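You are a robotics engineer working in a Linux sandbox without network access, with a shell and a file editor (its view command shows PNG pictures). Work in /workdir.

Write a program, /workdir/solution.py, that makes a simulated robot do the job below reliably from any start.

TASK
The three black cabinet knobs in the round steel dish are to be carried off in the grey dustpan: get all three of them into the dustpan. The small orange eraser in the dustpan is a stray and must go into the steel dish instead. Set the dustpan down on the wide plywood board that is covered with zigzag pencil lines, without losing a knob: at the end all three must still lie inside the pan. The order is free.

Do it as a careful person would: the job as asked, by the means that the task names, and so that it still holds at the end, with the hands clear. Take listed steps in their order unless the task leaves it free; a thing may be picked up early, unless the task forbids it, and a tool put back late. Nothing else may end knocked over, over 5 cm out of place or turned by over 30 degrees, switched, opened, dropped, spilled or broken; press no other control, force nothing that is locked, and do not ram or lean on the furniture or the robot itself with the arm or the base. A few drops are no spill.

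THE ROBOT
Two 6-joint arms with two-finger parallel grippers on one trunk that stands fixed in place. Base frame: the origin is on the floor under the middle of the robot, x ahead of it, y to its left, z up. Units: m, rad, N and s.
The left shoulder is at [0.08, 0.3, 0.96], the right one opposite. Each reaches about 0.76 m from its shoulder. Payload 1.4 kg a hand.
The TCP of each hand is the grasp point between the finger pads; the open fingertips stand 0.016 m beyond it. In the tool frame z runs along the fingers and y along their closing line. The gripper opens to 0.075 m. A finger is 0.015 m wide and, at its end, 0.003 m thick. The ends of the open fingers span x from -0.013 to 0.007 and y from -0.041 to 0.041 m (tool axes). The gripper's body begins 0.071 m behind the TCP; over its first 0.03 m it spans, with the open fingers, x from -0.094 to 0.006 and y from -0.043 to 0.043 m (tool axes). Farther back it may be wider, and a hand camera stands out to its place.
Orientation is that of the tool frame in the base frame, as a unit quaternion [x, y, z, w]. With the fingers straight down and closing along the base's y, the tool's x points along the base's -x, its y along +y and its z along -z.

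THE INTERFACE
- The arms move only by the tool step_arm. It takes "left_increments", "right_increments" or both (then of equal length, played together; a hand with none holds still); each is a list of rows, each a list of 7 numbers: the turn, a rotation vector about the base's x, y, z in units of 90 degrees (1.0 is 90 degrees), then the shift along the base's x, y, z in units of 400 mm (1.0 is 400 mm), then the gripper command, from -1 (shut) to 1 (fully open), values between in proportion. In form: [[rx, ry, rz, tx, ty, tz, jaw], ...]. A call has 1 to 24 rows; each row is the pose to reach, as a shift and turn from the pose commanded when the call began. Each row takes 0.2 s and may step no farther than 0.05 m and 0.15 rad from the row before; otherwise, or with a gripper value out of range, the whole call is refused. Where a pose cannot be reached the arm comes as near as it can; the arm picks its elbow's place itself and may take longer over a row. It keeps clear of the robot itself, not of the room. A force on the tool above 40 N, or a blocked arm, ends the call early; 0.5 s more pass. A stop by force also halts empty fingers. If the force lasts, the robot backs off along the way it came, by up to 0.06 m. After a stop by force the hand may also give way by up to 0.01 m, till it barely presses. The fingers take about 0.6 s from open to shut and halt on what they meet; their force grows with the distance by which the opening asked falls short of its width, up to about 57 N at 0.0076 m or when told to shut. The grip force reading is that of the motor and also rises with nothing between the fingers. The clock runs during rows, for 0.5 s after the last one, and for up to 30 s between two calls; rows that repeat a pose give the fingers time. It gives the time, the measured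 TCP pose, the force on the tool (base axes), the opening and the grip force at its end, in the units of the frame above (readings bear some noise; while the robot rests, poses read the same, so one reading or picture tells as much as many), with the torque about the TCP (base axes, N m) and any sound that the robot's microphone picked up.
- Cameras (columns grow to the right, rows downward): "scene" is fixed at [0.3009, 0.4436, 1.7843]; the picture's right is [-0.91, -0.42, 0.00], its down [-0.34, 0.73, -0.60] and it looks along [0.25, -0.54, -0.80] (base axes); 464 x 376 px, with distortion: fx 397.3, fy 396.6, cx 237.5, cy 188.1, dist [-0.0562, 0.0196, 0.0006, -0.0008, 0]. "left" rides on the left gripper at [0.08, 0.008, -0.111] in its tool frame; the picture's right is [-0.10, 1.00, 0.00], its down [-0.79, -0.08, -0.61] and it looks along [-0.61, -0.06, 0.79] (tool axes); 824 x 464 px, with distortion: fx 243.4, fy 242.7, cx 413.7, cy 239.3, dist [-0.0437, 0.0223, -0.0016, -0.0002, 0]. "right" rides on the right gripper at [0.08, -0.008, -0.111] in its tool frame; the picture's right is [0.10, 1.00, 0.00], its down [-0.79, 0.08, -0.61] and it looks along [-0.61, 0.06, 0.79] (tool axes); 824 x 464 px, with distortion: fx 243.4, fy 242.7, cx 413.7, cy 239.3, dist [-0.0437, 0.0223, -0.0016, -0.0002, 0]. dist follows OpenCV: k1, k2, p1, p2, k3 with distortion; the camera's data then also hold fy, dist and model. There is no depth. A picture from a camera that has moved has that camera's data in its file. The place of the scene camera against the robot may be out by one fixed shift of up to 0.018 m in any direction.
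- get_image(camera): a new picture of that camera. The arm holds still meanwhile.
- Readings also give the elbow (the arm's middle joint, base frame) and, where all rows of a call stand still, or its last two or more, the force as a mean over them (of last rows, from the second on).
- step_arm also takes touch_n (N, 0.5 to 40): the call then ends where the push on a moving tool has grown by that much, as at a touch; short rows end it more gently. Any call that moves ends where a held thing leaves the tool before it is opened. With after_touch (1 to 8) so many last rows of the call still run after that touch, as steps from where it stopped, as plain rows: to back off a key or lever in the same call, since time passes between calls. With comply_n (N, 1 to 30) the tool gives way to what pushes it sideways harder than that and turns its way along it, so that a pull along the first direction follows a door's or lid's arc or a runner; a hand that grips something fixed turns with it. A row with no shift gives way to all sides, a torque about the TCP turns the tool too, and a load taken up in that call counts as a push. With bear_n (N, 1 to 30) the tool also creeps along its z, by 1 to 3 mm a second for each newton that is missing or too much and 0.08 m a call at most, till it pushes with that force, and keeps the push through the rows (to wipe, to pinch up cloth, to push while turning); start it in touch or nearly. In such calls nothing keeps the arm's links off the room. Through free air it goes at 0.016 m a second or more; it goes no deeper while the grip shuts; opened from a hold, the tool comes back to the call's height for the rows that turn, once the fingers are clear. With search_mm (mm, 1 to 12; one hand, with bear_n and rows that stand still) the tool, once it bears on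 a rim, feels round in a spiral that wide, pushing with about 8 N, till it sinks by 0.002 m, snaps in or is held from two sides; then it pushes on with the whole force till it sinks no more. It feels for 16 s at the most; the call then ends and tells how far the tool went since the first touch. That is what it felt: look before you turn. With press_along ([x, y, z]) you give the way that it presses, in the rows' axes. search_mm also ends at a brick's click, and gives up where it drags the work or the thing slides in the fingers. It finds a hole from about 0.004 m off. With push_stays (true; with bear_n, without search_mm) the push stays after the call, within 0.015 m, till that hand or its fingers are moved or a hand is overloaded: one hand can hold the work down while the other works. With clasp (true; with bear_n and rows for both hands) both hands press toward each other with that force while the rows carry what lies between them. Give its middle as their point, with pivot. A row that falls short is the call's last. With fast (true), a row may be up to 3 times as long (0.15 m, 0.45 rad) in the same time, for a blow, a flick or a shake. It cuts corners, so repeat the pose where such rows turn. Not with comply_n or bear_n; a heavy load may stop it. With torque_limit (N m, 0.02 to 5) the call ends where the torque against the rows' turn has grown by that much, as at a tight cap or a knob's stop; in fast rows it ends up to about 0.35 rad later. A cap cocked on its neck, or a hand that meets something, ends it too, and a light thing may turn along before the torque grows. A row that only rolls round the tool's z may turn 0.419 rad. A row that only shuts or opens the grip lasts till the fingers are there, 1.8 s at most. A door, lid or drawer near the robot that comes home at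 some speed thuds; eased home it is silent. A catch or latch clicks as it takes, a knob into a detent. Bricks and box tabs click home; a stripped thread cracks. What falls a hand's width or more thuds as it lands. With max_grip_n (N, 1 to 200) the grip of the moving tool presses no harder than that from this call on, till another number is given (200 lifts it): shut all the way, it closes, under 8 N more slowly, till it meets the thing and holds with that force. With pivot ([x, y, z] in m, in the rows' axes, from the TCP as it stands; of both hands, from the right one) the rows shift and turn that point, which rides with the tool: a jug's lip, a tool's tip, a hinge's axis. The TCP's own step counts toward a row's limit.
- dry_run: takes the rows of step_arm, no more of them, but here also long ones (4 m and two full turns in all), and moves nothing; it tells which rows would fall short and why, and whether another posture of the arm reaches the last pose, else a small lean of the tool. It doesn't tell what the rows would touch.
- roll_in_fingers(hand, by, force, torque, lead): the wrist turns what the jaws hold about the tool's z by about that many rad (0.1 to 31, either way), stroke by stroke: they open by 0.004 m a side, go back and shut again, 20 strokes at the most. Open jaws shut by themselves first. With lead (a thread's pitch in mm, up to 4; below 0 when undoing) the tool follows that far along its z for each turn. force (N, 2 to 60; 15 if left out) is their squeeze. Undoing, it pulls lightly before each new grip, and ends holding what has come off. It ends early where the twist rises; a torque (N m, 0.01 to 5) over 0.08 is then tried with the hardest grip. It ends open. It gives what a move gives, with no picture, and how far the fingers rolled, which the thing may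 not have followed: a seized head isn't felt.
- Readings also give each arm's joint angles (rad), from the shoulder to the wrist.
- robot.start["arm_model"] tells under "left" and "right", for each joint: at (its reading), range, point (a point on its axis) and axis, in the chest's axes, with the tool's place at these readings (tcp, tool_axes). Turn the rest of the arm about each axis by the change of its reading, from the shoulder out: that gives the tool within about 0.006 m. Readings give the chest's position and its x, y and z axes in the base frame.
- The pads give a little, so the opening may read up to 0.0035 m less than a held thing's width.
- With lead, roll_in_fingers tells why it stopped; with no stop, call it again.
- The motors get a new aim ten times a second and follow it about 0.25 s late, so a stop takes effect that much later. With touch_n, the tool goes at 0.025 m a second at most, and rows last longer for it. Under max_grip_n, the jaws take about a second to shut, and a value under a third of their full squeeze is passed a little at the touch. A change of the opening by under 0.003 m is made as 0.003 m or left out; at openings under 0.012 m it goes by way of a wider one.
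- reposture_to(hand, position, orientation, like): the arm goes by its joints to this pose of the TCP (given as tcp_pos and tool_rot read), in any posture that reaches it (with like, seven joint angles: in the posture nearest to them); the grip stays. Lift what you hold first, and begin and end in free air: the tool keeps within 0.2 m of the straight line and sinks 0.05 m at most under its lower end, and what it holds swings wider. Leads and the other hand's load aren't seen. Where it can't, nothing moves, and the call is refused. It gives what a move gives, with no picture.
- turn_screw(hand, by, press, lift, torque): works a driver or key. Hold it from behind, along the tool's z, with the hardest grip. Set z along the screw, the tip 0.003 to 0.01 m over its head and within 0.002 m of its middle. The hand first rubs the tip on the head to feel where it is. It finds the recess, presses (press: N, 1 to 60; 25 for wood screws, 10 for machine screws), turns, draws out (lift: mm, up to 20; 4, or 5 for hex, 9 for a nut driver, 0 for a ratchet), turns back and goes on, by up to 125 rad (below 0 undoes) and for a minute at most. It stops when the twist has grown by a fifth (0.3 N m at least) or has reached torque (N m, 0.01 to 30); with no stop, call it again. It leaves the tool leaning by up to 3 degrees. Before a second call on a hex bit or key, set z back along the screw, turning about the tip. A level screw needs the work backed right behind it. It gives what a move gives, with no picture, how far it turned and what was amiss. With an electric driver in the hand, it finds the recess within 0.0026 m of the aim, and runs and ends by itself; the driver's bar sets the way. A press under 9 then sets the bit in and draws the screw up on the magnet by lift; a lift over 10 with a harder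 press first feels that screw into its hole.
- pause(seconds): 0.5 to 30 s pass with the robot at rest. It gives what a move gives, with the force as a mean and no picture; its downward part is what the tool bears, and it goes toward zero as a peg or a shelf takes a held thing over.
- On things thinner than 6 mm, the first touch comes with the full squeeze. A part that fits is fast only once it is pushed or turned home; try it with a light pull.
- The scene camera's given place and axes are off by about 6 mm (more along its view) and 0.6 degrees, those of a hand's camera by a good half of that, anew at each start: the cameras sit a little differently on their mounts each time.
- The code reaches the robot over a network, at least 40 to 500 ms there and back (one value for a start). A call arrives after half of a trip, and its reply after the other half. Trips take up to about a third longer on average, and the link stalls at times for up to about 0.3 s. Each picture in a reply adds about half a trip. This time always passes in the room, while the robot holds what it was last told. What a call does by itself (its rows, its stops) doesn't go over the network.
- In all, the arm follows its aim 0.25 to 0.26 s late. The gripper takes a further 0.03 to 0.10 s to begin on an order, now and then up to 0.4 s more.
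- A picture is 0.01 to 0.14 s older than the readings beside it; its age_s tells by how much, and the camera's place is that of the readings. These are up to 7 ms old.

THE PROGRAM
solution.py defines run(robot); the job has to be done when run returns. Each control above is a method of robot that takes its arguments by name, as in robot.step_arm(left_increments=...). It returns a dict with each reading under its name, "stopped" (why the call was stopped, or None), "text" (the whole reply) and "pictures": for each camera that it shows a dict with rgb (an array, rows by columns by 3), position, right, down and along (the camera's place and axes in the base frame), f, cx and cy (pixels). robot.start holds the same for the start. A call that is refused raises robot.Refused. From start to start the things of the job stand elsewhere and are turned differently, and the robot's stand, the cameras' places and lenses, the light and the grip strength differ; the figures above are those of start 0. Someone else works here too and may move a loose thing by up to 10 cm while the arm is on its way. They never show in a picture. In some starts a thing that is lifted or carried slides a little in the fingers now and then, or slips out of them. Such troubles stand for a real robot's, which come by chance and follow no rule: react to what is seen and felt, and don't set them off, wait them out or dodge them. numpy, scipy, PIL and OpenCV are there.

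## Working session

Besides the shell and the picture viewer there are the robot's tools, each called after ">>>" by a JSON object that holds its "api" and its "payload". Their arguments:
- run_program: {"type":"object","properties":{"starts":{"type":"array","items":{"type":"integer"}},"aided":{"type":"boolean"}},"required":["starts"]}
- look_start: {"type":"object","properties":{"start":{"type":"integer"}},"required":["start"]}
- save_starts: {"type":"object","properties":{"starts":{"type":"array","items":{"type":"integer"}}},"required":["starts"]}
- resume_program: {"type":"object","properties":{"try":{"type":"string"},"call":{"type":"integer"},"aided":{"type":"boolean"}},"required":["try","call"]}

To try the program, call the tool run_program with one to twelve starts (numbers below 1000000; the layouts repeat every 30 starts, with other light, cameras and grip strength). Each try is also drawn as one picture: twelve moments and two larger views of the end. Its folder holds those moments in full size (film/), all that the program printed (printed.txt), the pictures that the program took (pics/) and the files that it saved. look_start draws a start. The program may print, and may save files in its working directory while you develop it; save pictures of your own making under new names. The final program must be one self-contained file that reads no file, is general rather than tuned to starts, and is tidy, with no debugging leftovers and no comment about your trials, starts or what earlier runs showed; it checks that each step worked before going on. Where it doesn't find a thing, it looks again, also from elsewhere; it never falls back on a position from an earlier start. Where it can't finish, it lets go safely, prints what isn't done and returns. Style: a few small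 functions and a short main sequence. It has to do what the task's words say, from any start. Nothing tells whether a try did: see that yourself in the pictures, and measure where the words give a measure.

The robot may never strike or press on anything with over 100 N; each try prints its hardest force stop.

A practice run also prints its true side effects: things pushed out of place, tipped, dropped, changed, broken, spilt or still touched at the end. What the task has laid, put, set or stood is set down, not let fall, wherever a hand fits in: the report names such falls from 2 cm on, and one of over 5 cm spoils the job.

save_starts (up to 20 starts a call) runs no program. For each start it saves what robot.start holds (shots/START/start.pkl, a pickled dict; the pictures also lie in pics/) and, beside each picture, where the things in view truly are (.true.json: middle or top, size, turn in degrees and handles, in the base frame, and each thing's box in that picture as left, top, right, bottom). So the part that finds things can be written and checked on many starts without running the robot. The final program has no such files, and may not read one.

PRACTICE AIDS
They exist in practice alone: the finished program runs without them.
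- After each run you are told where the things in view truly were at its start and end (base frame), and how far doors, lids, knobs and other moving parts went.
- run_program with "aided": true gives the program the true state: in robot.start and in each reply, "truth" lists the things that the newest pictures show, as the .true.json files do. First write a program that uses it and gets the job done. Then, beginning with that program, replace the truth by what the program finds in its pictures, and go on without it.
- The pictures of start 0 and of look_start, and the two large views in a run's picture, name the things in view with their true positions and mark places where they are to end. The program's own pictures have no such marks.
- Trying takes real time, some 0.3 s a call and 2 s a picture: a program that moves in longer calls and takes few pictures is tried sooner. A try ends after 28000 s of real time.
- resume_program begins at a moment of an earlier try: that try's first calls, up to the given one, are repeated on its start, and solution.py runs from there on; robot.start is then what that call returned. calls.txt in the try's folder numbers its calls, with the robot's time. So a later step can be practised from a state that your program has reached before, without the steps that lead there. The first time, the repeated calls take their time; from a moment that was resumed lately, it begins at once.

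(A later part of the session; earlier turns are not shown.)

```bash
cd /workdir && cat runs/006_start21/printed.txt | cut -c1-260 | head -150; cat dev/mont.py; cat dev/layouts.txt | head -40
```

```text
1.4 l d [-16.   0. 109.] at [0.3804 0.2989 0.9785] [179.4  -1.4 179.7] F [-3.6, 0.6, -4.0] T [0.01, -0.05, -0.03] w 0.075 0.1 q4 1.33  
3.0 l d [ 64. -78. 110.] at [0.4495 0.2203 1.0988] [ 172.2   25.4 -179.8] F [1.1, 0.3, 0.0] T [-0.02, 0.03, 0.04] w 0.075 0.0 q4 0.83  
4.4 r d [-17.   0. 113.] at [ 0.3787 -0.3003  0.9804] [-180.    -0.9  179.5] F [-4.1, 0.0, -3.9] T [0.0, -0.08, -0.02] w 0.075 0.2 q4 1.34  
6.3 r d [ 66.  80. 109.] at [ 0.4492 -0.2216  1.0963] [-172.2   25.1  179.9] F [-7.3, -2.8, -8.1] T [0.05, -0.06, 0.08] w 0.075 0.1 q4 0.84  
   PIC over dustpan [0.648, 0.08, 0.932] y-180 t0; knob [0.59, 0.315, 0.926] y0 t0; knob [0.59, 0.265, 0.926] y0 t0; knob [0.64, 0.29, 0.926] y0 t0; eraser [0.65, 0.15, 0.909] y0 t0; dish [0.615, 0.29, 0.921] y0 t0; panel [0.669, -0.257, 0.909] y-94 t0
   PIC over 
fingers left [-0.2 -2.2  0.8] 0.8835972294662938 66
calib left [ 0.25 -2.54  0.14] [-6.  -7.8  2.9] 0.80 214
   PIC over 
fingers right [-0.6  0.5  5.2] 0.870721470225941 66
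calib right [ 1.26 -1.06 -1.64] [-4.   6.9  0.6] 0.80 213
9.6 l d [ 119.   51. -127.] at [0.5592 0.2657 0.9818] [176.2  25.3 180. ] F [-1.9, 0.0, -0.4] T [0.06, 0.13, 0.08] w 0.0439 0.1 q4 0.73  
   PIC knob_hover 
calib left [ 0.25 -2.74 -0.67] [-6.  -3.9 -1.3] 0.80 162
10.8 l d [ 23.  -2. -27.] at [0.585  0.2655 0.9525] [175.7  26.4 180. ] F [3.8, -0.8, 1.8] T [0.01, 0.09, -0.09] w 0.0439 0.1 q4 0.64  
   PIC knob_near 
calib left [ 0.19 -2.95 -0.98] [-6.3 -3.2 -2.4] 0.78 110
12.0 l d [  5.  -1. -20.] at [0.591  0.2649 0.9345] [ 176.5   26.5 -179.7] F [-3.7, 0.4, -0.1] T [-0.03, 0.08, -0.07] w 0.0439 0.0 q4 0.67  
12.8 l d [-1.  0. -9.] at [0.5916 0.2658 0.9221] [ 176.4   25.9 -180. ] F [-4.9, 0.9, -2.1] T [-0.01, -0.01, -0.02] w 0.0439 0.1 q4 0.71  
   lowered [1.6 0.8 1.1] lost 0
   PIC knob_at 
14.4 l d [0. 0. 0.] at [0.5915 0.2662 0.9216] [ 176.5   25.8 -179.9] F [-2.0, 0.0, 0.1] T [-0.03, 0.01, -0.01] w 0.0294 26.8 q4 0.70  
15.6 l d [-1.  0. 46.] at [0.59   0.2656 0.9583] [ 176.5   27.4 -180. ] F [-9.7, 0.5, -4.5] T [0.0, -0.11, 0.03] w 0.0294 27.4 q4 0.55  
16.4 l d [ 1.  1. 10.] at [0.5916 0.2658 0.9667] [ 176.5   29.1 -179.9] F [10.6, -0.5, 3.0] T [-0.01, 0.1, 0.02] w 0.0294 27.3 q4 0.58  
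   PIC knob_up knob [0.589, 0.268, 0.971] y0 t3
18.9 l d [  32. -171.   -0.] at [0.6197 0.0949 0.976 ] [159.   43.1 178.9] F [-11.5, 4.9, -4.3] T [0.02, 0.07, -0.01] w 0.0294 27.0 q4 0.64  
   PIC put_hover knob [0.617, 0.098, 0.981] y-16 t17
calib left [-0.2  -3.99 -0.3 ] [-8.4 -2.9 -4.2] 0.75 145
20.3 l d [ 26.  -5. -30.] at [0.6339 0.0929 0.9482] [159.6  42.3 179. ] F [2.9, -0.9, 0.0] T [0.04, 0.17, 0.02] w 0.0294 26.7 q4 0.31  ['left hand out of reach, approached as far as the arm can: row 3 (row 3: the arm is stretched; short by 0.005 m and 0.0 rad)
21.7 l d [ 11.  -1. -25.] at [0.6476 0.0908 0.9326] [ 160.3   44.6 -180. ] F [-13.9, 3.6, -3.7] T [-0.02, -0.09, 0.03] w 0.0294 27.5 q4 0.47  
22.8 l d [ -2.   1. -15.] at [0.6469 0.0918 0.9213] [ 160.5   43.5 -179.7] F [-10.3, 3.9, -3.2] T [-0.05, -0.07, 0.05] w 0.0294 26.8 q4 0.49  
23.6 l d [-2.  0. -8.] at [0.6471 0.0917 0.9127] [ 160.6   43.5 -179.8] F [-0.5, -0.6, 0.2] T [0.02, -0.02, -0.01] w 0.0294 27.1 q4 0.56  
24.4 l d [-2.  0. -4.] at [0.6456 0.0918 0.912 ] [ 160.5   43.1 -179.9] F [-11.4, 2.9, -1.9] T [-0.05, -0.08, 0.03] w 0.0294 27.2 q4 0.56  
25.2 l d [-1.  0. -4.] at [0.6472 0.0908 0.912 ] [ 160.4   44.  -180. ] F [6.6, -2.9, 2.9] T [-0.01, 0.06, 0.02] w 0.0294 26.9 q4 0.60  
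26.0 l d [-2.  1. -4.] at [0.6457 0.0919 0.9116] [160.4  43.5 179.9] F [-4.8, -0.1, 0.6] T [-0.04, -0.02, 0.04] w 0.0294 27.1 q4 0.60  
26.9 l d [-1.  0. -4.] at [0.646  0.0928 0.9112] [160.5  43.2 180. ] F [-8.6, 3.3, 1.1] T [0.0, -0.04, 0.04] w 0.0294 26.9 q4 0.57  
   lowered [1.  0.8 1.5] lost 0.0145
   PIC put_at knob [0.646, 0.093, 0.917] y-16 t3
28.1 l d [0. 0. 0.] at [0.6463 0.093  0.9108] [160.5  43.1 179.9] F [-0.3, 0.5, 2.7] T [-0.08, -0.03, -0.01] w 0.0444 0.1 q4 0.56  
29.4 l d [-0.  0. 54.] at [0.6384 0.0939 0.9305] [ 160.7   41.6 -179.9] F [-3.3, 1.4, -2.6] T [0.0, -0.03, -0.03] w 0.0444 0.0 q4 0.35  
30.4 l d [ 7. -1. 34.] at [0.6497 0.0926 0.9988] [ 160.8   50.5 -179.8] F [-2.9, 0.8, 0.4] T [-0.06, -0.08, 0.06] w 0.0444 0.0 q4 0.29  
31.2 l d [ -3.   0. -33.] at [0.6452 0.0933 0.9791] [160.7  47.6 180. ] F [-0.6, 0.5, -1.2] T [-0.03, 0.08, 0.0] w 0.0444 0.1 q4 0.29  ['left hand out of reach, approached as far as the arm can: row 1 (row 1: the arm is stretched; short by 0.016 m and 0.052 ra
33.6 l d [-192.  124.  114.] at [0.4697 0.2096 1.0801] [ 171.6   26.4 -179.3] F [-2.4, 0.6, -4.3] T [-0.01, -0.08, -0.03] w 0.0745 0.0 q4 0.68  ['left hand out of reach, approached as far as the arm can: row 9 (row 9: joint 4 at its end (1 is at the shoulder);
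   PIC over dustpan [0.648, 0.079, 0.932] y180 t0; knob [0.646, 0.092, 0.916] y-16 t0; eraser [0.65, 0.149, 0.909] y0 t0
calib left [-0.03 -3.04 -0.45] [-5.9 -5.9 -2.6] 0.80 205
35.8 l d [ 94. 107. -99.] at [0.5606 0.316  0.9893] [-177.7   26.  -179.3] F [6.4, -0.2, 3.6] T [0.0, 0.07, 0.05] w 0.0444 0.1 q4 0.63  
   PIC knob_hover 
calib left [ 0.37 -2.96 -0.64] [-6.7 -3.6 -2.8] 0.80 157
37.0 l d [ 23.  -4. -38.] at [0.579  0.3169 0.9504] [-178.3   23.9 -179.8] F [-7.6, -0.1, -1.2] T [-0.02, 0.09, 0.0] w 0.0444 0.0 q4 0.51  
   PIC knob_near 
calib left [ 0.53 -3.21 -0.41] [-8.5 -1.9 -2.9] 0.70 98
38.1 l d [ 12.  -4. -19.] at [0.5946 0.3147 0.9347] [-178.4   25.9 -179.9] F [-2.1, 0.5, 0.0] T [-0.01, 0.04, -0.02] w 0.0444 0.0 q4 0.49  
38.9 l d [-4.  0. -9.] at [0.5926 0.3149 0.9246] [-178.4   25.7 -179.9] F [-13.2, -1.4, -3.3] T [-0.02, -0.04, 0.01] w 0.0444 0.2 q4 0.62  
39.7 l d [-2.  0. -4.] at [0.5902 0.3152 0.9214] [-178.5   24.9  179.7] F [-8.1, -0.2, -1.0] T [-0.09, -0.09, 0.02] w 0.0444 0.0 q4 0.62  
   lowered [0.2 0.2 0.4] lost 0
   PIC knob_at 
41.3 l d [0. 0. 0.] at [0.59   0.3146 0.9216] [-178.6   24.9  179.8] F [0.7, -0.1, 1.5] T [-0.01, 0.04, -0.03] w 0.0297 26.8 q4 0.62  
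42.5 l d [-1. -0. 46.] at [0.5858 0.3142 0.9491] [-178.1   25.3  179.8] F [1.5, 0.5, -0.8] T [-0.02, 0.0, -0.03] w 0.0297 26.6 q4 0.44  
43.9 l d [ 4.  0. 19.] at [0.5911 0.314  0.9829] [-178.2   30.  -180. ] F [-7.9, -0.4, -2.8] T [0.02, -0.1, -0.04] w 0.0297 26.3 q4 0.41  
44.9 l d [ -1.   1. -15.] at [0.5898 0.3153 0.9651] [-178.1   27.7  180. ] F [-8.5, -1.1, -2.0] T [-0.01, -0.08, 0.04] w 0.0297 26.2 q4 0.42  
   PIC knob_up knob [0.588, 0.315, 0.97] y0 t3
48.4 l d [  33. -270.    0.] at [0.6222 0.0421 0.9693] [154.7  46.2 178.8] F [-13.9, 6.6, -4.1] T [0.0, -0.03, 0.04] w 0.0297 26.0 q4 0.50  
   PIC put_hover dustpan [0.652, 0.047, 0.932] y179 t0; knob [0.622, 0.043, 0.976] y-26 t22; knob [0.65, 0.06, 0.916] y-17 t0; knob [0.622, 0.252, 0.926] y23 t0; eraser [0.655, 0.118, 0.909] y-1 t0; dish [0.6, 0.243, 0.921] y23 t0
calib left [-0.1  -4.09 -0.74] [-10.2  -1.5  -3.2] 0.75 133
50.2 l d [ 28. -32. -31.] at [0.6455 0.0165 0.9538] [153.   51.8 178.6] F [-3.6, 2.1, 1.0] T [-0.05, -0.1, 0.03] w 0.0297 26.2 q4 0.28  ['left hand out of reach, approached as far as the arm can: row 5 (row 5: the arm is stretched; short by 0.011 m and 0.017 r
51.4 l d [  3.  -7. -29.] at [0.6429 0.0117 0.8972] [ 153.4   47.5 -180. ] F [8.6, -3.6, -0.5] T [0.12, 0.09, 0.03] w 0.0297 26.3 q4 0.35  
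   lowered [ -5.4   2.7 -12.4] lost 0
   PIC put_at knob [0.654, 0.01, 0.919] y-28 t15
52.6 l d [0. 0. 0.] at [0.647  0.0087 0.9147] [153.1  50.  179.9] F [4.9, -1.9, 0.9] T [0.04, 0.0, -0.02] w 0.0437 0.1 q4 0.40  
53.8 l d [-0.  0. 50.] at [0.6451 0.0097 0.9447] [ 153.6   51.7 -179.7] F [-0.2, 0.4, -1.5] T [-0.01, -0.06, -0.01] w 0.0437 0.1 q4 0.31  ['left hand out of reach, approached as far as the arm can: row 3 (row 3: the arm is stretched; short by 0.018 m and 0.017
54.8 l d [ 2. -1. 20.] at [0.6449 0.0092 0.9472] [ 153.6   51.8 -179.8] F [3.8, -1.1, -1.6] T [0.02, 0.06, 0.01] w 0.0437 0.0 q4 0.30  ['left hand out of reach, approached as far as the arm can: row 2 (row 2: the arm is stretched; short by 0.011 m and 0.0 rad)
55.6 l d [ 2. -0. 18.] at [0.6456 0.0084 0.9775] [ 153.4   54.8 -179.8] F [-2.1, 1.2, 0.2] T [-0.05, -0.03, -0.03] w 0.0437 0.1 q4 0.29  ['left hand out of reach, approached as far as the arm can: row 1 (row 1: the arm is stretched; short by 0.005 m and 0.0 ra
58.4 l d [-192.  208.  116.] at [0.4604 0.2114 1.0753] [ 172.7   24.5 -178.9] F [3.9, -1.3, 2.2] T [-0.02, -0.05, 0.01] w 0.0745 0.1 q4 0.72  ['left hand out of reach, approached as far as the arm can: row 11 (row 11: joint 4 at its end (1 is at the shoulder);
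   PIC over knob [0.655, 0.009, 0.916] y-28 t0
calib left [-0.37 -2.93 -0.78] [-4.6 -3.  -3.2] 0.80 197
60.4 l d [131.  44. -93.] at [0.5894 0.2557 0.987 ] [ 174.9   32.  -179.9] F [-13.6, 0.5, -5.8] T [0.0, 0.01, 0.04] w 0.0437 0.0 q4 0.68  
   PIC knob_hover 
calib left [ 0.08 -3.17 -1.39] [-4.8 -1.7 -3.1] 0.80 168
61.5 l d [ 25.  -4. -36.] at [0.6137 0.2536 0.9524] [ 175.    31.9 -179.9] F [-5.6, 0.1, -0.3] T [0.09, 0.11, 0.02] w 0.0437 0.1 q4 0.56  
   PIC knob_near 
calib left [ 0.02 -3.   -1.25] [-4.4 -1.6 -3.6] 0.77 134
62.7 l d [  8.  -2. -20.] at [0.625  0.2519 0.9345] [ 175.2   33.  -180. ] F [-0.3, -0.2, 0.8] T [0.05, 0.04, -0.01] w 0.0437 0.0 q4 0.62  
63.5 l d [-3.  0. -9.] at [0.6239 0.2522 0.9283] [ 175.4   32.3 -179.9] F [2.0, -0.1, 2.0] T [0.06, 0.03, -0.02] w 0.0437 0.1 q4 0.64  
64.3 l d [-2. -0. -5.] at [0.622  0.2516 0.9201] [ 175.3   31.9 -179.9] F [-4.5, 0.0, 1.0] T [-0.04, -0.03, -0.02] w 0.0437 0.2 q4 0.68  
   lowered [-0.  -0.4 -0.9] lost 0
   PIC knob_at 
65.9 l d [0. 0. 0.] at [0.6223 0.2514 0.9201] [ 175.2   31.8 -179.7] F [5.6, 0.1, 3.5] T [-0.03, 0.11, -0.01] w 0.0297 27.4 q4 0.68  
67.1 l d [-1.  0. 48.] at [0.6213 0.252  0.9588] [174.7  33.6 179.9] F [10.1, -1.4, 2.6] T [-0.02, 0.08, 0.06] w 0.0297 26.9 q4 0.52  
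67.9 l d [ 1. -1.  9.] at [0.6199 0.2519 0.9604] [174.9  34.2 180. ] F [-5.8, 1.2, -4.6] T [0.0, -0.08, 0.0] w 0.0297 27.7 q4 0.59  
68.7 l d [ 2. -0.  8.] at [0.6245 0.2513 0.9779] [174.5  36.  179.8] F [6.9, 0.1, 2.6] T [0.02, 0.02, 0.01] w 0.0297 27.2 q4 0.48  
   PIC knob_up knob [0.624, 0.254, 0.983] y23 t4
71.6 l d [ -50. -196.  -10.] at [0.5726 0.0542 0.9693] [153.4  35.7 178.9] F [-10.3, 5.0, -3.5] T [-0.02, -0.02, -0.06] w 0.0297 27.1 q4 0.55  
   PIC put_hover knob [0.573, 0.053, 0.976] y2 t5
calib left [-0.73 -3.36 -0.8 ] [-5.4 -1.3 -4.2] 0.76 157
73.3 l d [ 22.  -2. -30.] at [0.5907 0.0526 0.944 ] [155.1  36.  179.8] F [-5.5, 1.1, 0.4] T [0.03, 0.06, 0.07] w 0.0297 26.9 q4 0.37  
74.3 l d [  3.   0. -23.] at [0.6026 0.0493 0.93  ] [ 155.2   38.6 -180. ] F [-7.2, 3.4, -0.5] T [0.01, -0.04, 0.05] w 0.0297 27.8 q4 0.56  
75.3 l d [ -8.   4. -14.] at [0.5927 0.054  0.9109] [ 155.4   35.  -179.9] F [-13.2, 4.9, -2.7] T [-0.05, -0.05, 0.05] w 0.0297 27.2 q4 0.59  
76.2 l d [ 1. -1. -4.] at [0.595  0.0526 0.9109] [ 155.5   36.3 -179.8] F [4.2, -2.9, 4.7] T [0.05, 0.08, 0.01] w 0.0297 27.5 q4 0.67  
77.0 l d [-1.  0. -4.] at [0.5952 0.0523 0.9107] [155.   36.8 180. ] F [4.8, -2.4, 5.7] T [-0.01, 0.09, 0.04] w 0.0297 27.2 q4 0.69  
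78.0 l d [-1.  1. -4.] at [0.5953 0.0514 0.9107] [ 155.1   36.5 -179.8] F [8.5, -4.1, 7.6] T [0.02, 0.08, -0.02] w 0.0297 27.1 q4 0.66  
78.7 l d [-1.  2. -4.] at [0.5955 0.052  0.9103] [ 155.3   36.4 -180. ] F [-2.7, 1.6, 4.4] T [-0.03, 0.02, -0.04] w 0.0297 27.0 q4 0.66  
   lowered [ 1.4 -1.   2.1] lost 0.0153
   PIC put_at knob [0.597, 0.05, 0.917] y2 t2
79.9 l d [0. 0. 0.] at [0.5968 0.053  0.9105] [155.   36.6 179.8] F [0.1, -0.6, 5.2] T [-0.04, 0.12, -0.01] w 0.0437 0.0 q4 0.67  
81.2 l d [-1.  0. 54.] at [0.589  0.0579 0.9302] [155.4  35.7 179.9] F [10.2, -3.9, 1.7] T [0.0, -0.01, -0.02] w 0.0437 0.0 q4 0.60  
82.2 l d [ 7. -5. 34.] at [0.5963 0.0538 0.9723] [ 155.5   40.7 -179.9] F [6.8, -3.8, 1.8] T [0.07, -0.01, 0.0] w 0.0437 0.0 q4 0.50  
83.0 l d [ 1. -1. -7.] at [0.597  0.0529 0.9692] [ 155.3   40.6 -180. ] F [-6.2, 3.3, -3.4] T [0.01, -0.03, -0.01] w 0.0437 0.0 q4 0.50  
85.4 l d [-145.  165.  123.] at [0.4583 0.2117 1.0756] [ 172.    23.9 -179.2] F [8.1, -2.4, 6.7] T [0.0, 0.04, -0.04] w 0.0747 0.1 q4 0.76  ['left hand out of reach, approached as far as the arm can: row 9 (row 9: joint 4 at its end (1 is at the shoulder); sho
   PIC over dustpan [0.652, 0.045, 0.932] y180 t0; knob [0.655, 0.008, 0.916] y-28 t0; knob [0.65, 0.059, 0.916] y-16 t0; knob [0.597, 0.048, 0.916] y3 t0; eraser [0.654, 0.116, 0.909] y0 t0
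calib left [-0.41 -2.63 -0.41] [-4.3 -5.  -1.7] 0.79 196
87.8 l d [ 161.  -94. -109.] at [0.6169 0.1191 0.9823] [-179.5   43.5 -179. ] F [4.2, -2.1, 2.7] T [0.02, 0.14, 0.02] w 0.0398 0.0 q4 0.72  
   PIC eraser_hover 
calib left [ 0.05 -2.96  0.47] [-6.8 -6.3 -0.9] 0.77 151
89.0 l d [ 26.  -4. -44.] at [0.641  0.1126 0.9382] [-179.9   42.9  179.7] F [2.3, -1.1, 0.8] T [0.05, 0.07, 0.09] w 0.0398 0.0 q4 0.52  
   PIC eraser_near 
calib left [-0.1  -3.92  0.14] [-7.2 -7.3 -1.4] 0.75 135
90.3 l d [  7.   5. -19.] at [0.6482 0.1161 0.9236] [-179.8   43.9 -180. ] F [9.4, -3.8, 1.9] T [0.02, 0.1, 0.08] w 0.0398 0.1 q4 0.57  
91.0 l d [-0. -0. -9.] at [0.6476 0.1166 0.9155] [ 179.9   42.9 -180. ] F [2.1, -1.5, 1.3] T [0.07, 0.04, 0.05] w 0.0398 0.1 q4 0.56  
91.9 l d [ 0. -1. -4.] at [0.6485 0.1158 0.9149] [ 180.    43.1 -179.8] F [-1.2, 0.1, 1.9] T [0.04, 0.08, 0.07] w 0.0398 0.1 q4 0.56  
92.7 l d [-1.  0. -4.] at [0.6506 0.1151 0.914 ] [-179.9   43.7 -179.5] F [2.5, -1.5, 2.6] T [0.02, 0.08, 0.05] w 0.0398 0.0 q4 0.58  
93.5 l d [-3.  1. -4.] at [0.651  0.1151 0.9139] [-179.7   43.9 -179.5] F [6.6, -3.5, 4.3] T [-0.03, 0.02, -0.03] w 0.0396 0.0 q4 0.60  
94.3 l d [-3.  1. -4.] at [0.6509 0.1148 0.9136] [-179.5   43.8 -179.5] F [2.4, -1.5, 3.9] T [-0.08, -0.03, -0.07] w 0.0398 0.1 q4 0.59  
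   lowered [ 2.9 -1.2  3.6] lost 0.0141
   PIC eraser_at eraser [0.655, 0.116, 0.909] y0 t0
96.0 l d [0. 0. 0.] at [0.6516 0.1148 0.9135] [-179.3   44.2 -179.3] F [-4.3, 0.9, 1.3] T [-0.02, 0.0, -0.02] w 0.0212 25.7 q4 0.61  
97.2 l d [-1.  0. 54.] at [0.6424 0.1207 0.9288] [178.5  42.4 178.1] F [-3.9, 1.3, -3.2] T [-0.04, -0.1, 0.03] w 0.0212 26.1 q4 0.49  
98.2 l d [ 8. -6. 38.] at [0.6503 0.1156 0.9709] [179.8  48.  179.7] F [-3.5, 1.9, -2.5] T [-0.07, -0.07, -0.04] w 0.0212 26.2 q4 0.47  
   PIC eraser_up knob [0.65, 0.058, 0.916] y-17 t0; eraser [0.654, 0.12, 0.966] y0 t3
100.6 l d [-65. 128.  -2.] at [0.5884 0.2396 0.9782] [173.7  44.5 179.7] F [9.3, -1.5, 2.1] T [0.0, 0.05, 0.08] w 0.0212 26.1 q4 1.27  
   PIC dish_hover dustpan [0.652, 0.048, 0.932] y180 t0; knob [0.655, 0.011, 0.916] y-28 t0; knob [0.65, 0.062, 0.916] y-16 t0; knob [0.597, 0.051, 0.916] y3 t0; eraser [0.593, 0.243, 0.974] y-7 t1; dish [0.599, 0.244, 0.921] y22 t0
calib left [ 0.22 -2.36 -0.25] [-4.8 -4.4  1.6] 0.77 168
101.9 l d [  9.   2. -30.] at [0.5963 0.2438 0.9599] [173.5  44.  180. ] F [-4.9, -0.4, 0.5] T [0.05, 0.12, 0.01] w 0.0212 25.8 q4 1.34  
103.2 l d [  3.   0. -24.] at [0.5987 0.2435 0.9339] [173.7  43.  180. ] F [-3.2, 0.1, 1.0] T [0.01, -0.03, -0.03] w 0.0212 25.6 q4 1.37  
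104.0 l d [ 0.  0. -7.] at [0.598  0.2437 0.927 ] [173.8  42.8 179.9] F [0.3, 0.6, 2.2] T [0.01, 0.09, -0.03] w 0.0212 26.2 q4 1.39  
104.8 l d [ 1.  0. -4.] at [0.6002 0.2444 0.9235] [ 174.4   43.  -179.9] F [-2.2, -1.5, 2.3] T [-0.02, 0.1, -0.02] w 0.0212 25.7 q4 1.39  
   lowered [1.2 0.4 1. ] lost 0
   PIC dish_at eraser [0.603, 0.245, 0.921] y-6 t1
106.0 l d [0. 0. 0.] at [0.6014 0.244  0.923 ] [ 174.5   43.4 -179.8] F [1.3, -0.5, 2.3] T [-0.05, 0.06, -0.01] w 0.0403 0.0 q4 1.40  
107.1 l d [ 2. -0. 44.] at [0.6034 0.2447 0.963 ] [ 174.5   31.1 -180. ] F [-7.2, 0.3, -1.5] T [0.0, -0.08, 0.09] w 0.0403 0.1 q4 0.65  
109.1 l d [-152.  -25.  128.] at [0.453  0.2223 1.0795] [172.1  22.5 180. ] F [0.5, 0.5, -1.0] T [-0.03, -0.03, -0.05] w 0.075 0.1 q4 0.81  
   PIC over eraser [0.603, 0.245, 0.92] y-6 t0
calib left [-0.13 -2.4   0.1 ] [-5.3 -6.3  1.2] 0.80 194
110.9 l d [-33. 139.  11.] at [0.4195 0.3613 1.091 ] [-179.8   24.3  179.9] F [0.7, 0.0, -1.2] T [0.05, -0.04, 0.07] w 0.075 0.0 q4 1.02  
   PIC parked 
   PIC over 
calib right [ 1.2  -1.11 -1.11] [-1.4  5.3  0.1] 0.79 213
113.6 r d [ 158.  147. -119.] at [ 0.6043 -0.0746  0.986 ] [-179.6   48.1 -179. ] F [-8.1, -5.2, -3.6] T [-0.06, 0.1, 0.09] w 0.0338 0.0 q4 0.91  
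   PIC wall_hover 
calib right [ 1.83 -0.65 -0.76] [-2.6  2.4 -2.5] 0.78 122
114.8 r d [ 23.   5. -25.] at [ 0.6265 -0.0683  0.9614] [179.6  49.3 179.6] F [4.7, 2.1, 1.8] T [-0.04, 0.17, 0.0] w 0.0338 0.1 q4 0.84  
import pickle,glob,sys,numpy as np,cv2
def load(run): return pickle.load(open(f'/workdir/runs/{run}/log.pkl','rb'))
def mont(ims,cols,path):
    h=max(i.shape[0] for i in ims); w=max(i.shape[1] for i in ims)
    M=np.zeros((h*((len(ims)+cols-1)//cols),w*cols,3),np.uint8)
    for k,i in enumerate(ims): M[k//cols*h:k//cols*h+i.shape[0],k%cols*w:k%cols*w+i.shape[1]]=i
    cv2.imwrite(path,M[...,::-1])
if __name__=='__main__':
    tags=sys.argv[1].split(','); ims=[]
    for run in sys.argv[2:]:
        L=load(run)
        for t in tags:
            t,_,n=t.partition(':')
            P=[e for e in L if e['kind']=='pic' and e['tag']==t and e['cam']!='scene']
            im=P[int(n or 0)]['pic']['rgb'][:300,150:680].copy()
            cv2.putText(im,run[4:]+' '+t,(5,290),0,.5,(255,255,0)); ims.append(im)
    mont(ims,len(tags),'/workdir/dev/z.png')
0 cam [0.3009 0.4436 1.7843] [ 0.2515 -0.5422 -0.8017] 397.3 [0.3061, 0.2979, 0.8843] [0.3939, -0.3025, 0.8844] [0.0001, 0.0001, 0.9602]
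     cabinet knob [0.54, 0.265, 0.926] [0.031, 0.031, 0.025] 0.0 0 [0.914, 0.939] 
     cabinet knob [0.54, 0.215, 0.926] [0.031, 0.031, 0.025] 0.0 0 [0.914, 0.939] 
     cabinet knob [0.59, 0.24, 0.926] [0.031, 0.031, 0.025] 0.0 0 [0.914, 0.939] 
     dustpan [0.598, 0.03, 0.932] [0.343, 0.245, 0.064] -180.0 0 [0.9, 0.964] [[0.717, 0.03, 0.949]]
     dustpan [0.56, 0.03, 0.905] [0.143, 0.202] -180.0 None None 
     eraser [0.6, 0.1, 0.909] [0.062, 0.022, 0.012] 0.0 0 [0.903, 0.915] 
     penciled shelf panel [0.598, -0.389, 0.909] [0.3, 0.2, 0.018] -70.0 0 [0.9, 0.918] 
     second nail [0.798, -0.134, 0.958] None None None None 
     steel parts dish [0.565, 0.24, 0.921] [0.15, 0.146, 0.042] 0.0 0 [0.9, 0.942] 
1 cam [0.8387 0.5016 1.6562] [-0.415  -0.5601 -0.717 ] 386.6 [0.3973, 0.298, 0.8858] [0.3983, -0.3014, 0.8853] [-0.0002, 0.0001, 0.96]
     cabinet knob [0.54, 0.215, 0.926] [0.031, 0.031, 0.025] 0.0 0 [0.914, 0.939] 
     cabinet knob [0.54, 0.165, 0.926] [0.031, 0.031, 0.025] 0.0 0 [0.914, 0.939] 
     cabinet knob [0.59, 0.19, 0.926] [0.031, 0.031, 0.025] 0.0 0 [0.914, 0.939] 
     cleat [0.819, 0.153, 0.927] [0.24, 0.038, 0.019] -95.0 0 [0.918, 0.937] 
     dustpan [0.598, -0.02, 0.932] [0.343, 0.245, 0.064] -180.0 0 [0.9, 0.964] [[0.717, -0.02, 0.949]]
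     dustpan [0.56, -0.02, 0.905] [0.143, 0.202] -180.0 None None 
     eraser [0.6, 0.05, 0.909] [0.062, 0.022, 0.012] 0.0 0 [0.903, 0.915] 
     first cleat screw [0.825, 0.223, 0.945] None None None None 
     penciled shelf panel [0.583, -0.418, 0.909] [0.3, 0.2, 0.018] 95.0 0 [0.9, 0.918] 
     pine batten [0.807, -0.12, 0.919] [0.24, 0.088, 0.038] -94.0 0 [0.9, 0.938] 
     second nail [0.798, -0.184, 0.958] None None None None 
     steel parts dish [0.565, 0.19, 0.921] [0.15, 0.146, 0.042] 0.0 0 [0.9, 0.942] 
     trim strip [0.795, -0.124, 0.941] [0.24, 0.032, 0.006] -87.0 0 [0.938, 0.944] 
2 cam [ 0.6905 -0.8399  2.0727] [-0.1435  0.5699 -0.8091] 471.0 [0.3062, 0.3024, 0.8864] [0.3984, -0.3013, 0.8852] [0.0001, 0.0, 0.96]
     cabinet knob [0.54, 0.265, 0.926] [0.031, 0.031, 0.025] 0.0 0 [0.914, 0.939] 
     cabinet knob [0.54, 0.215, 0.926] [0.031, 0.031, 0.025] 0.0 0 [0.914, 0.939] 
     cabinet knob [0.59, 0.24, 0.926] [0.031, 0.031, 0.025] 0.0 0 [0.914, 0.939] 
     dustpan [0.598, 0.03, 0.932] [0.343, 0.245, 0.064] -180.0 0 [0.9, 0.964] [[0.717, 0.03, 0.949]]
     dustpan [0.56, 0.03, 0.905] [0.143, 0.202] -180.0 None None 
     eraser [0.6, 0.1, 0.909] [0.062, 0.022, 0.012] 0.0 0 [0.903, 0.915] 
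     penciled shelf panel [0.579, -0.333, 0.909] [0.3, 0.2, 0.018] 88.0 0 [0.9, 0.918] 
     second nail [0.798, -0.134, 0.958] None None None None 
     steel parts dish [0.565, 0.24, 0.921] [0.15, 0.146, 0.042] 0.0 0 [0.9, 0.942] 
3 cam [1.0462 0.5395 1.5089] [-0.5803 -0.5377 -0.6117] 441.0 [0.397, 0.2978, 0.8855] [0.3966, -0.3027, 0.8842] [0.0, -0.0001, 0.96]
     cabinet knob [0.59, 0.315, 0.926] [0.031, 0.031, 0.025] 0.0 0 [0.914, 0.939] 
     cabinet knob [0.59, 0.265, 0.926] [0.031, 0.031, 0.025] 0.0 0 [0.914, 0.939] 
     cabinet knob [0.64, 0.29, 0.926] [0.031, 0.031, 0.025] 0.0 0 [0.914, 0.939] 
     dustpan [0.648, 0.08, 0.932] [0.343, 0.245, 0.064] -180.0 0 [0.9, 0.964] [[0.767, 0.08, 0.949]]
     dustpan [0.61, 0.08, 0.905] [0.143, 0.202] -180.0 None None 
```

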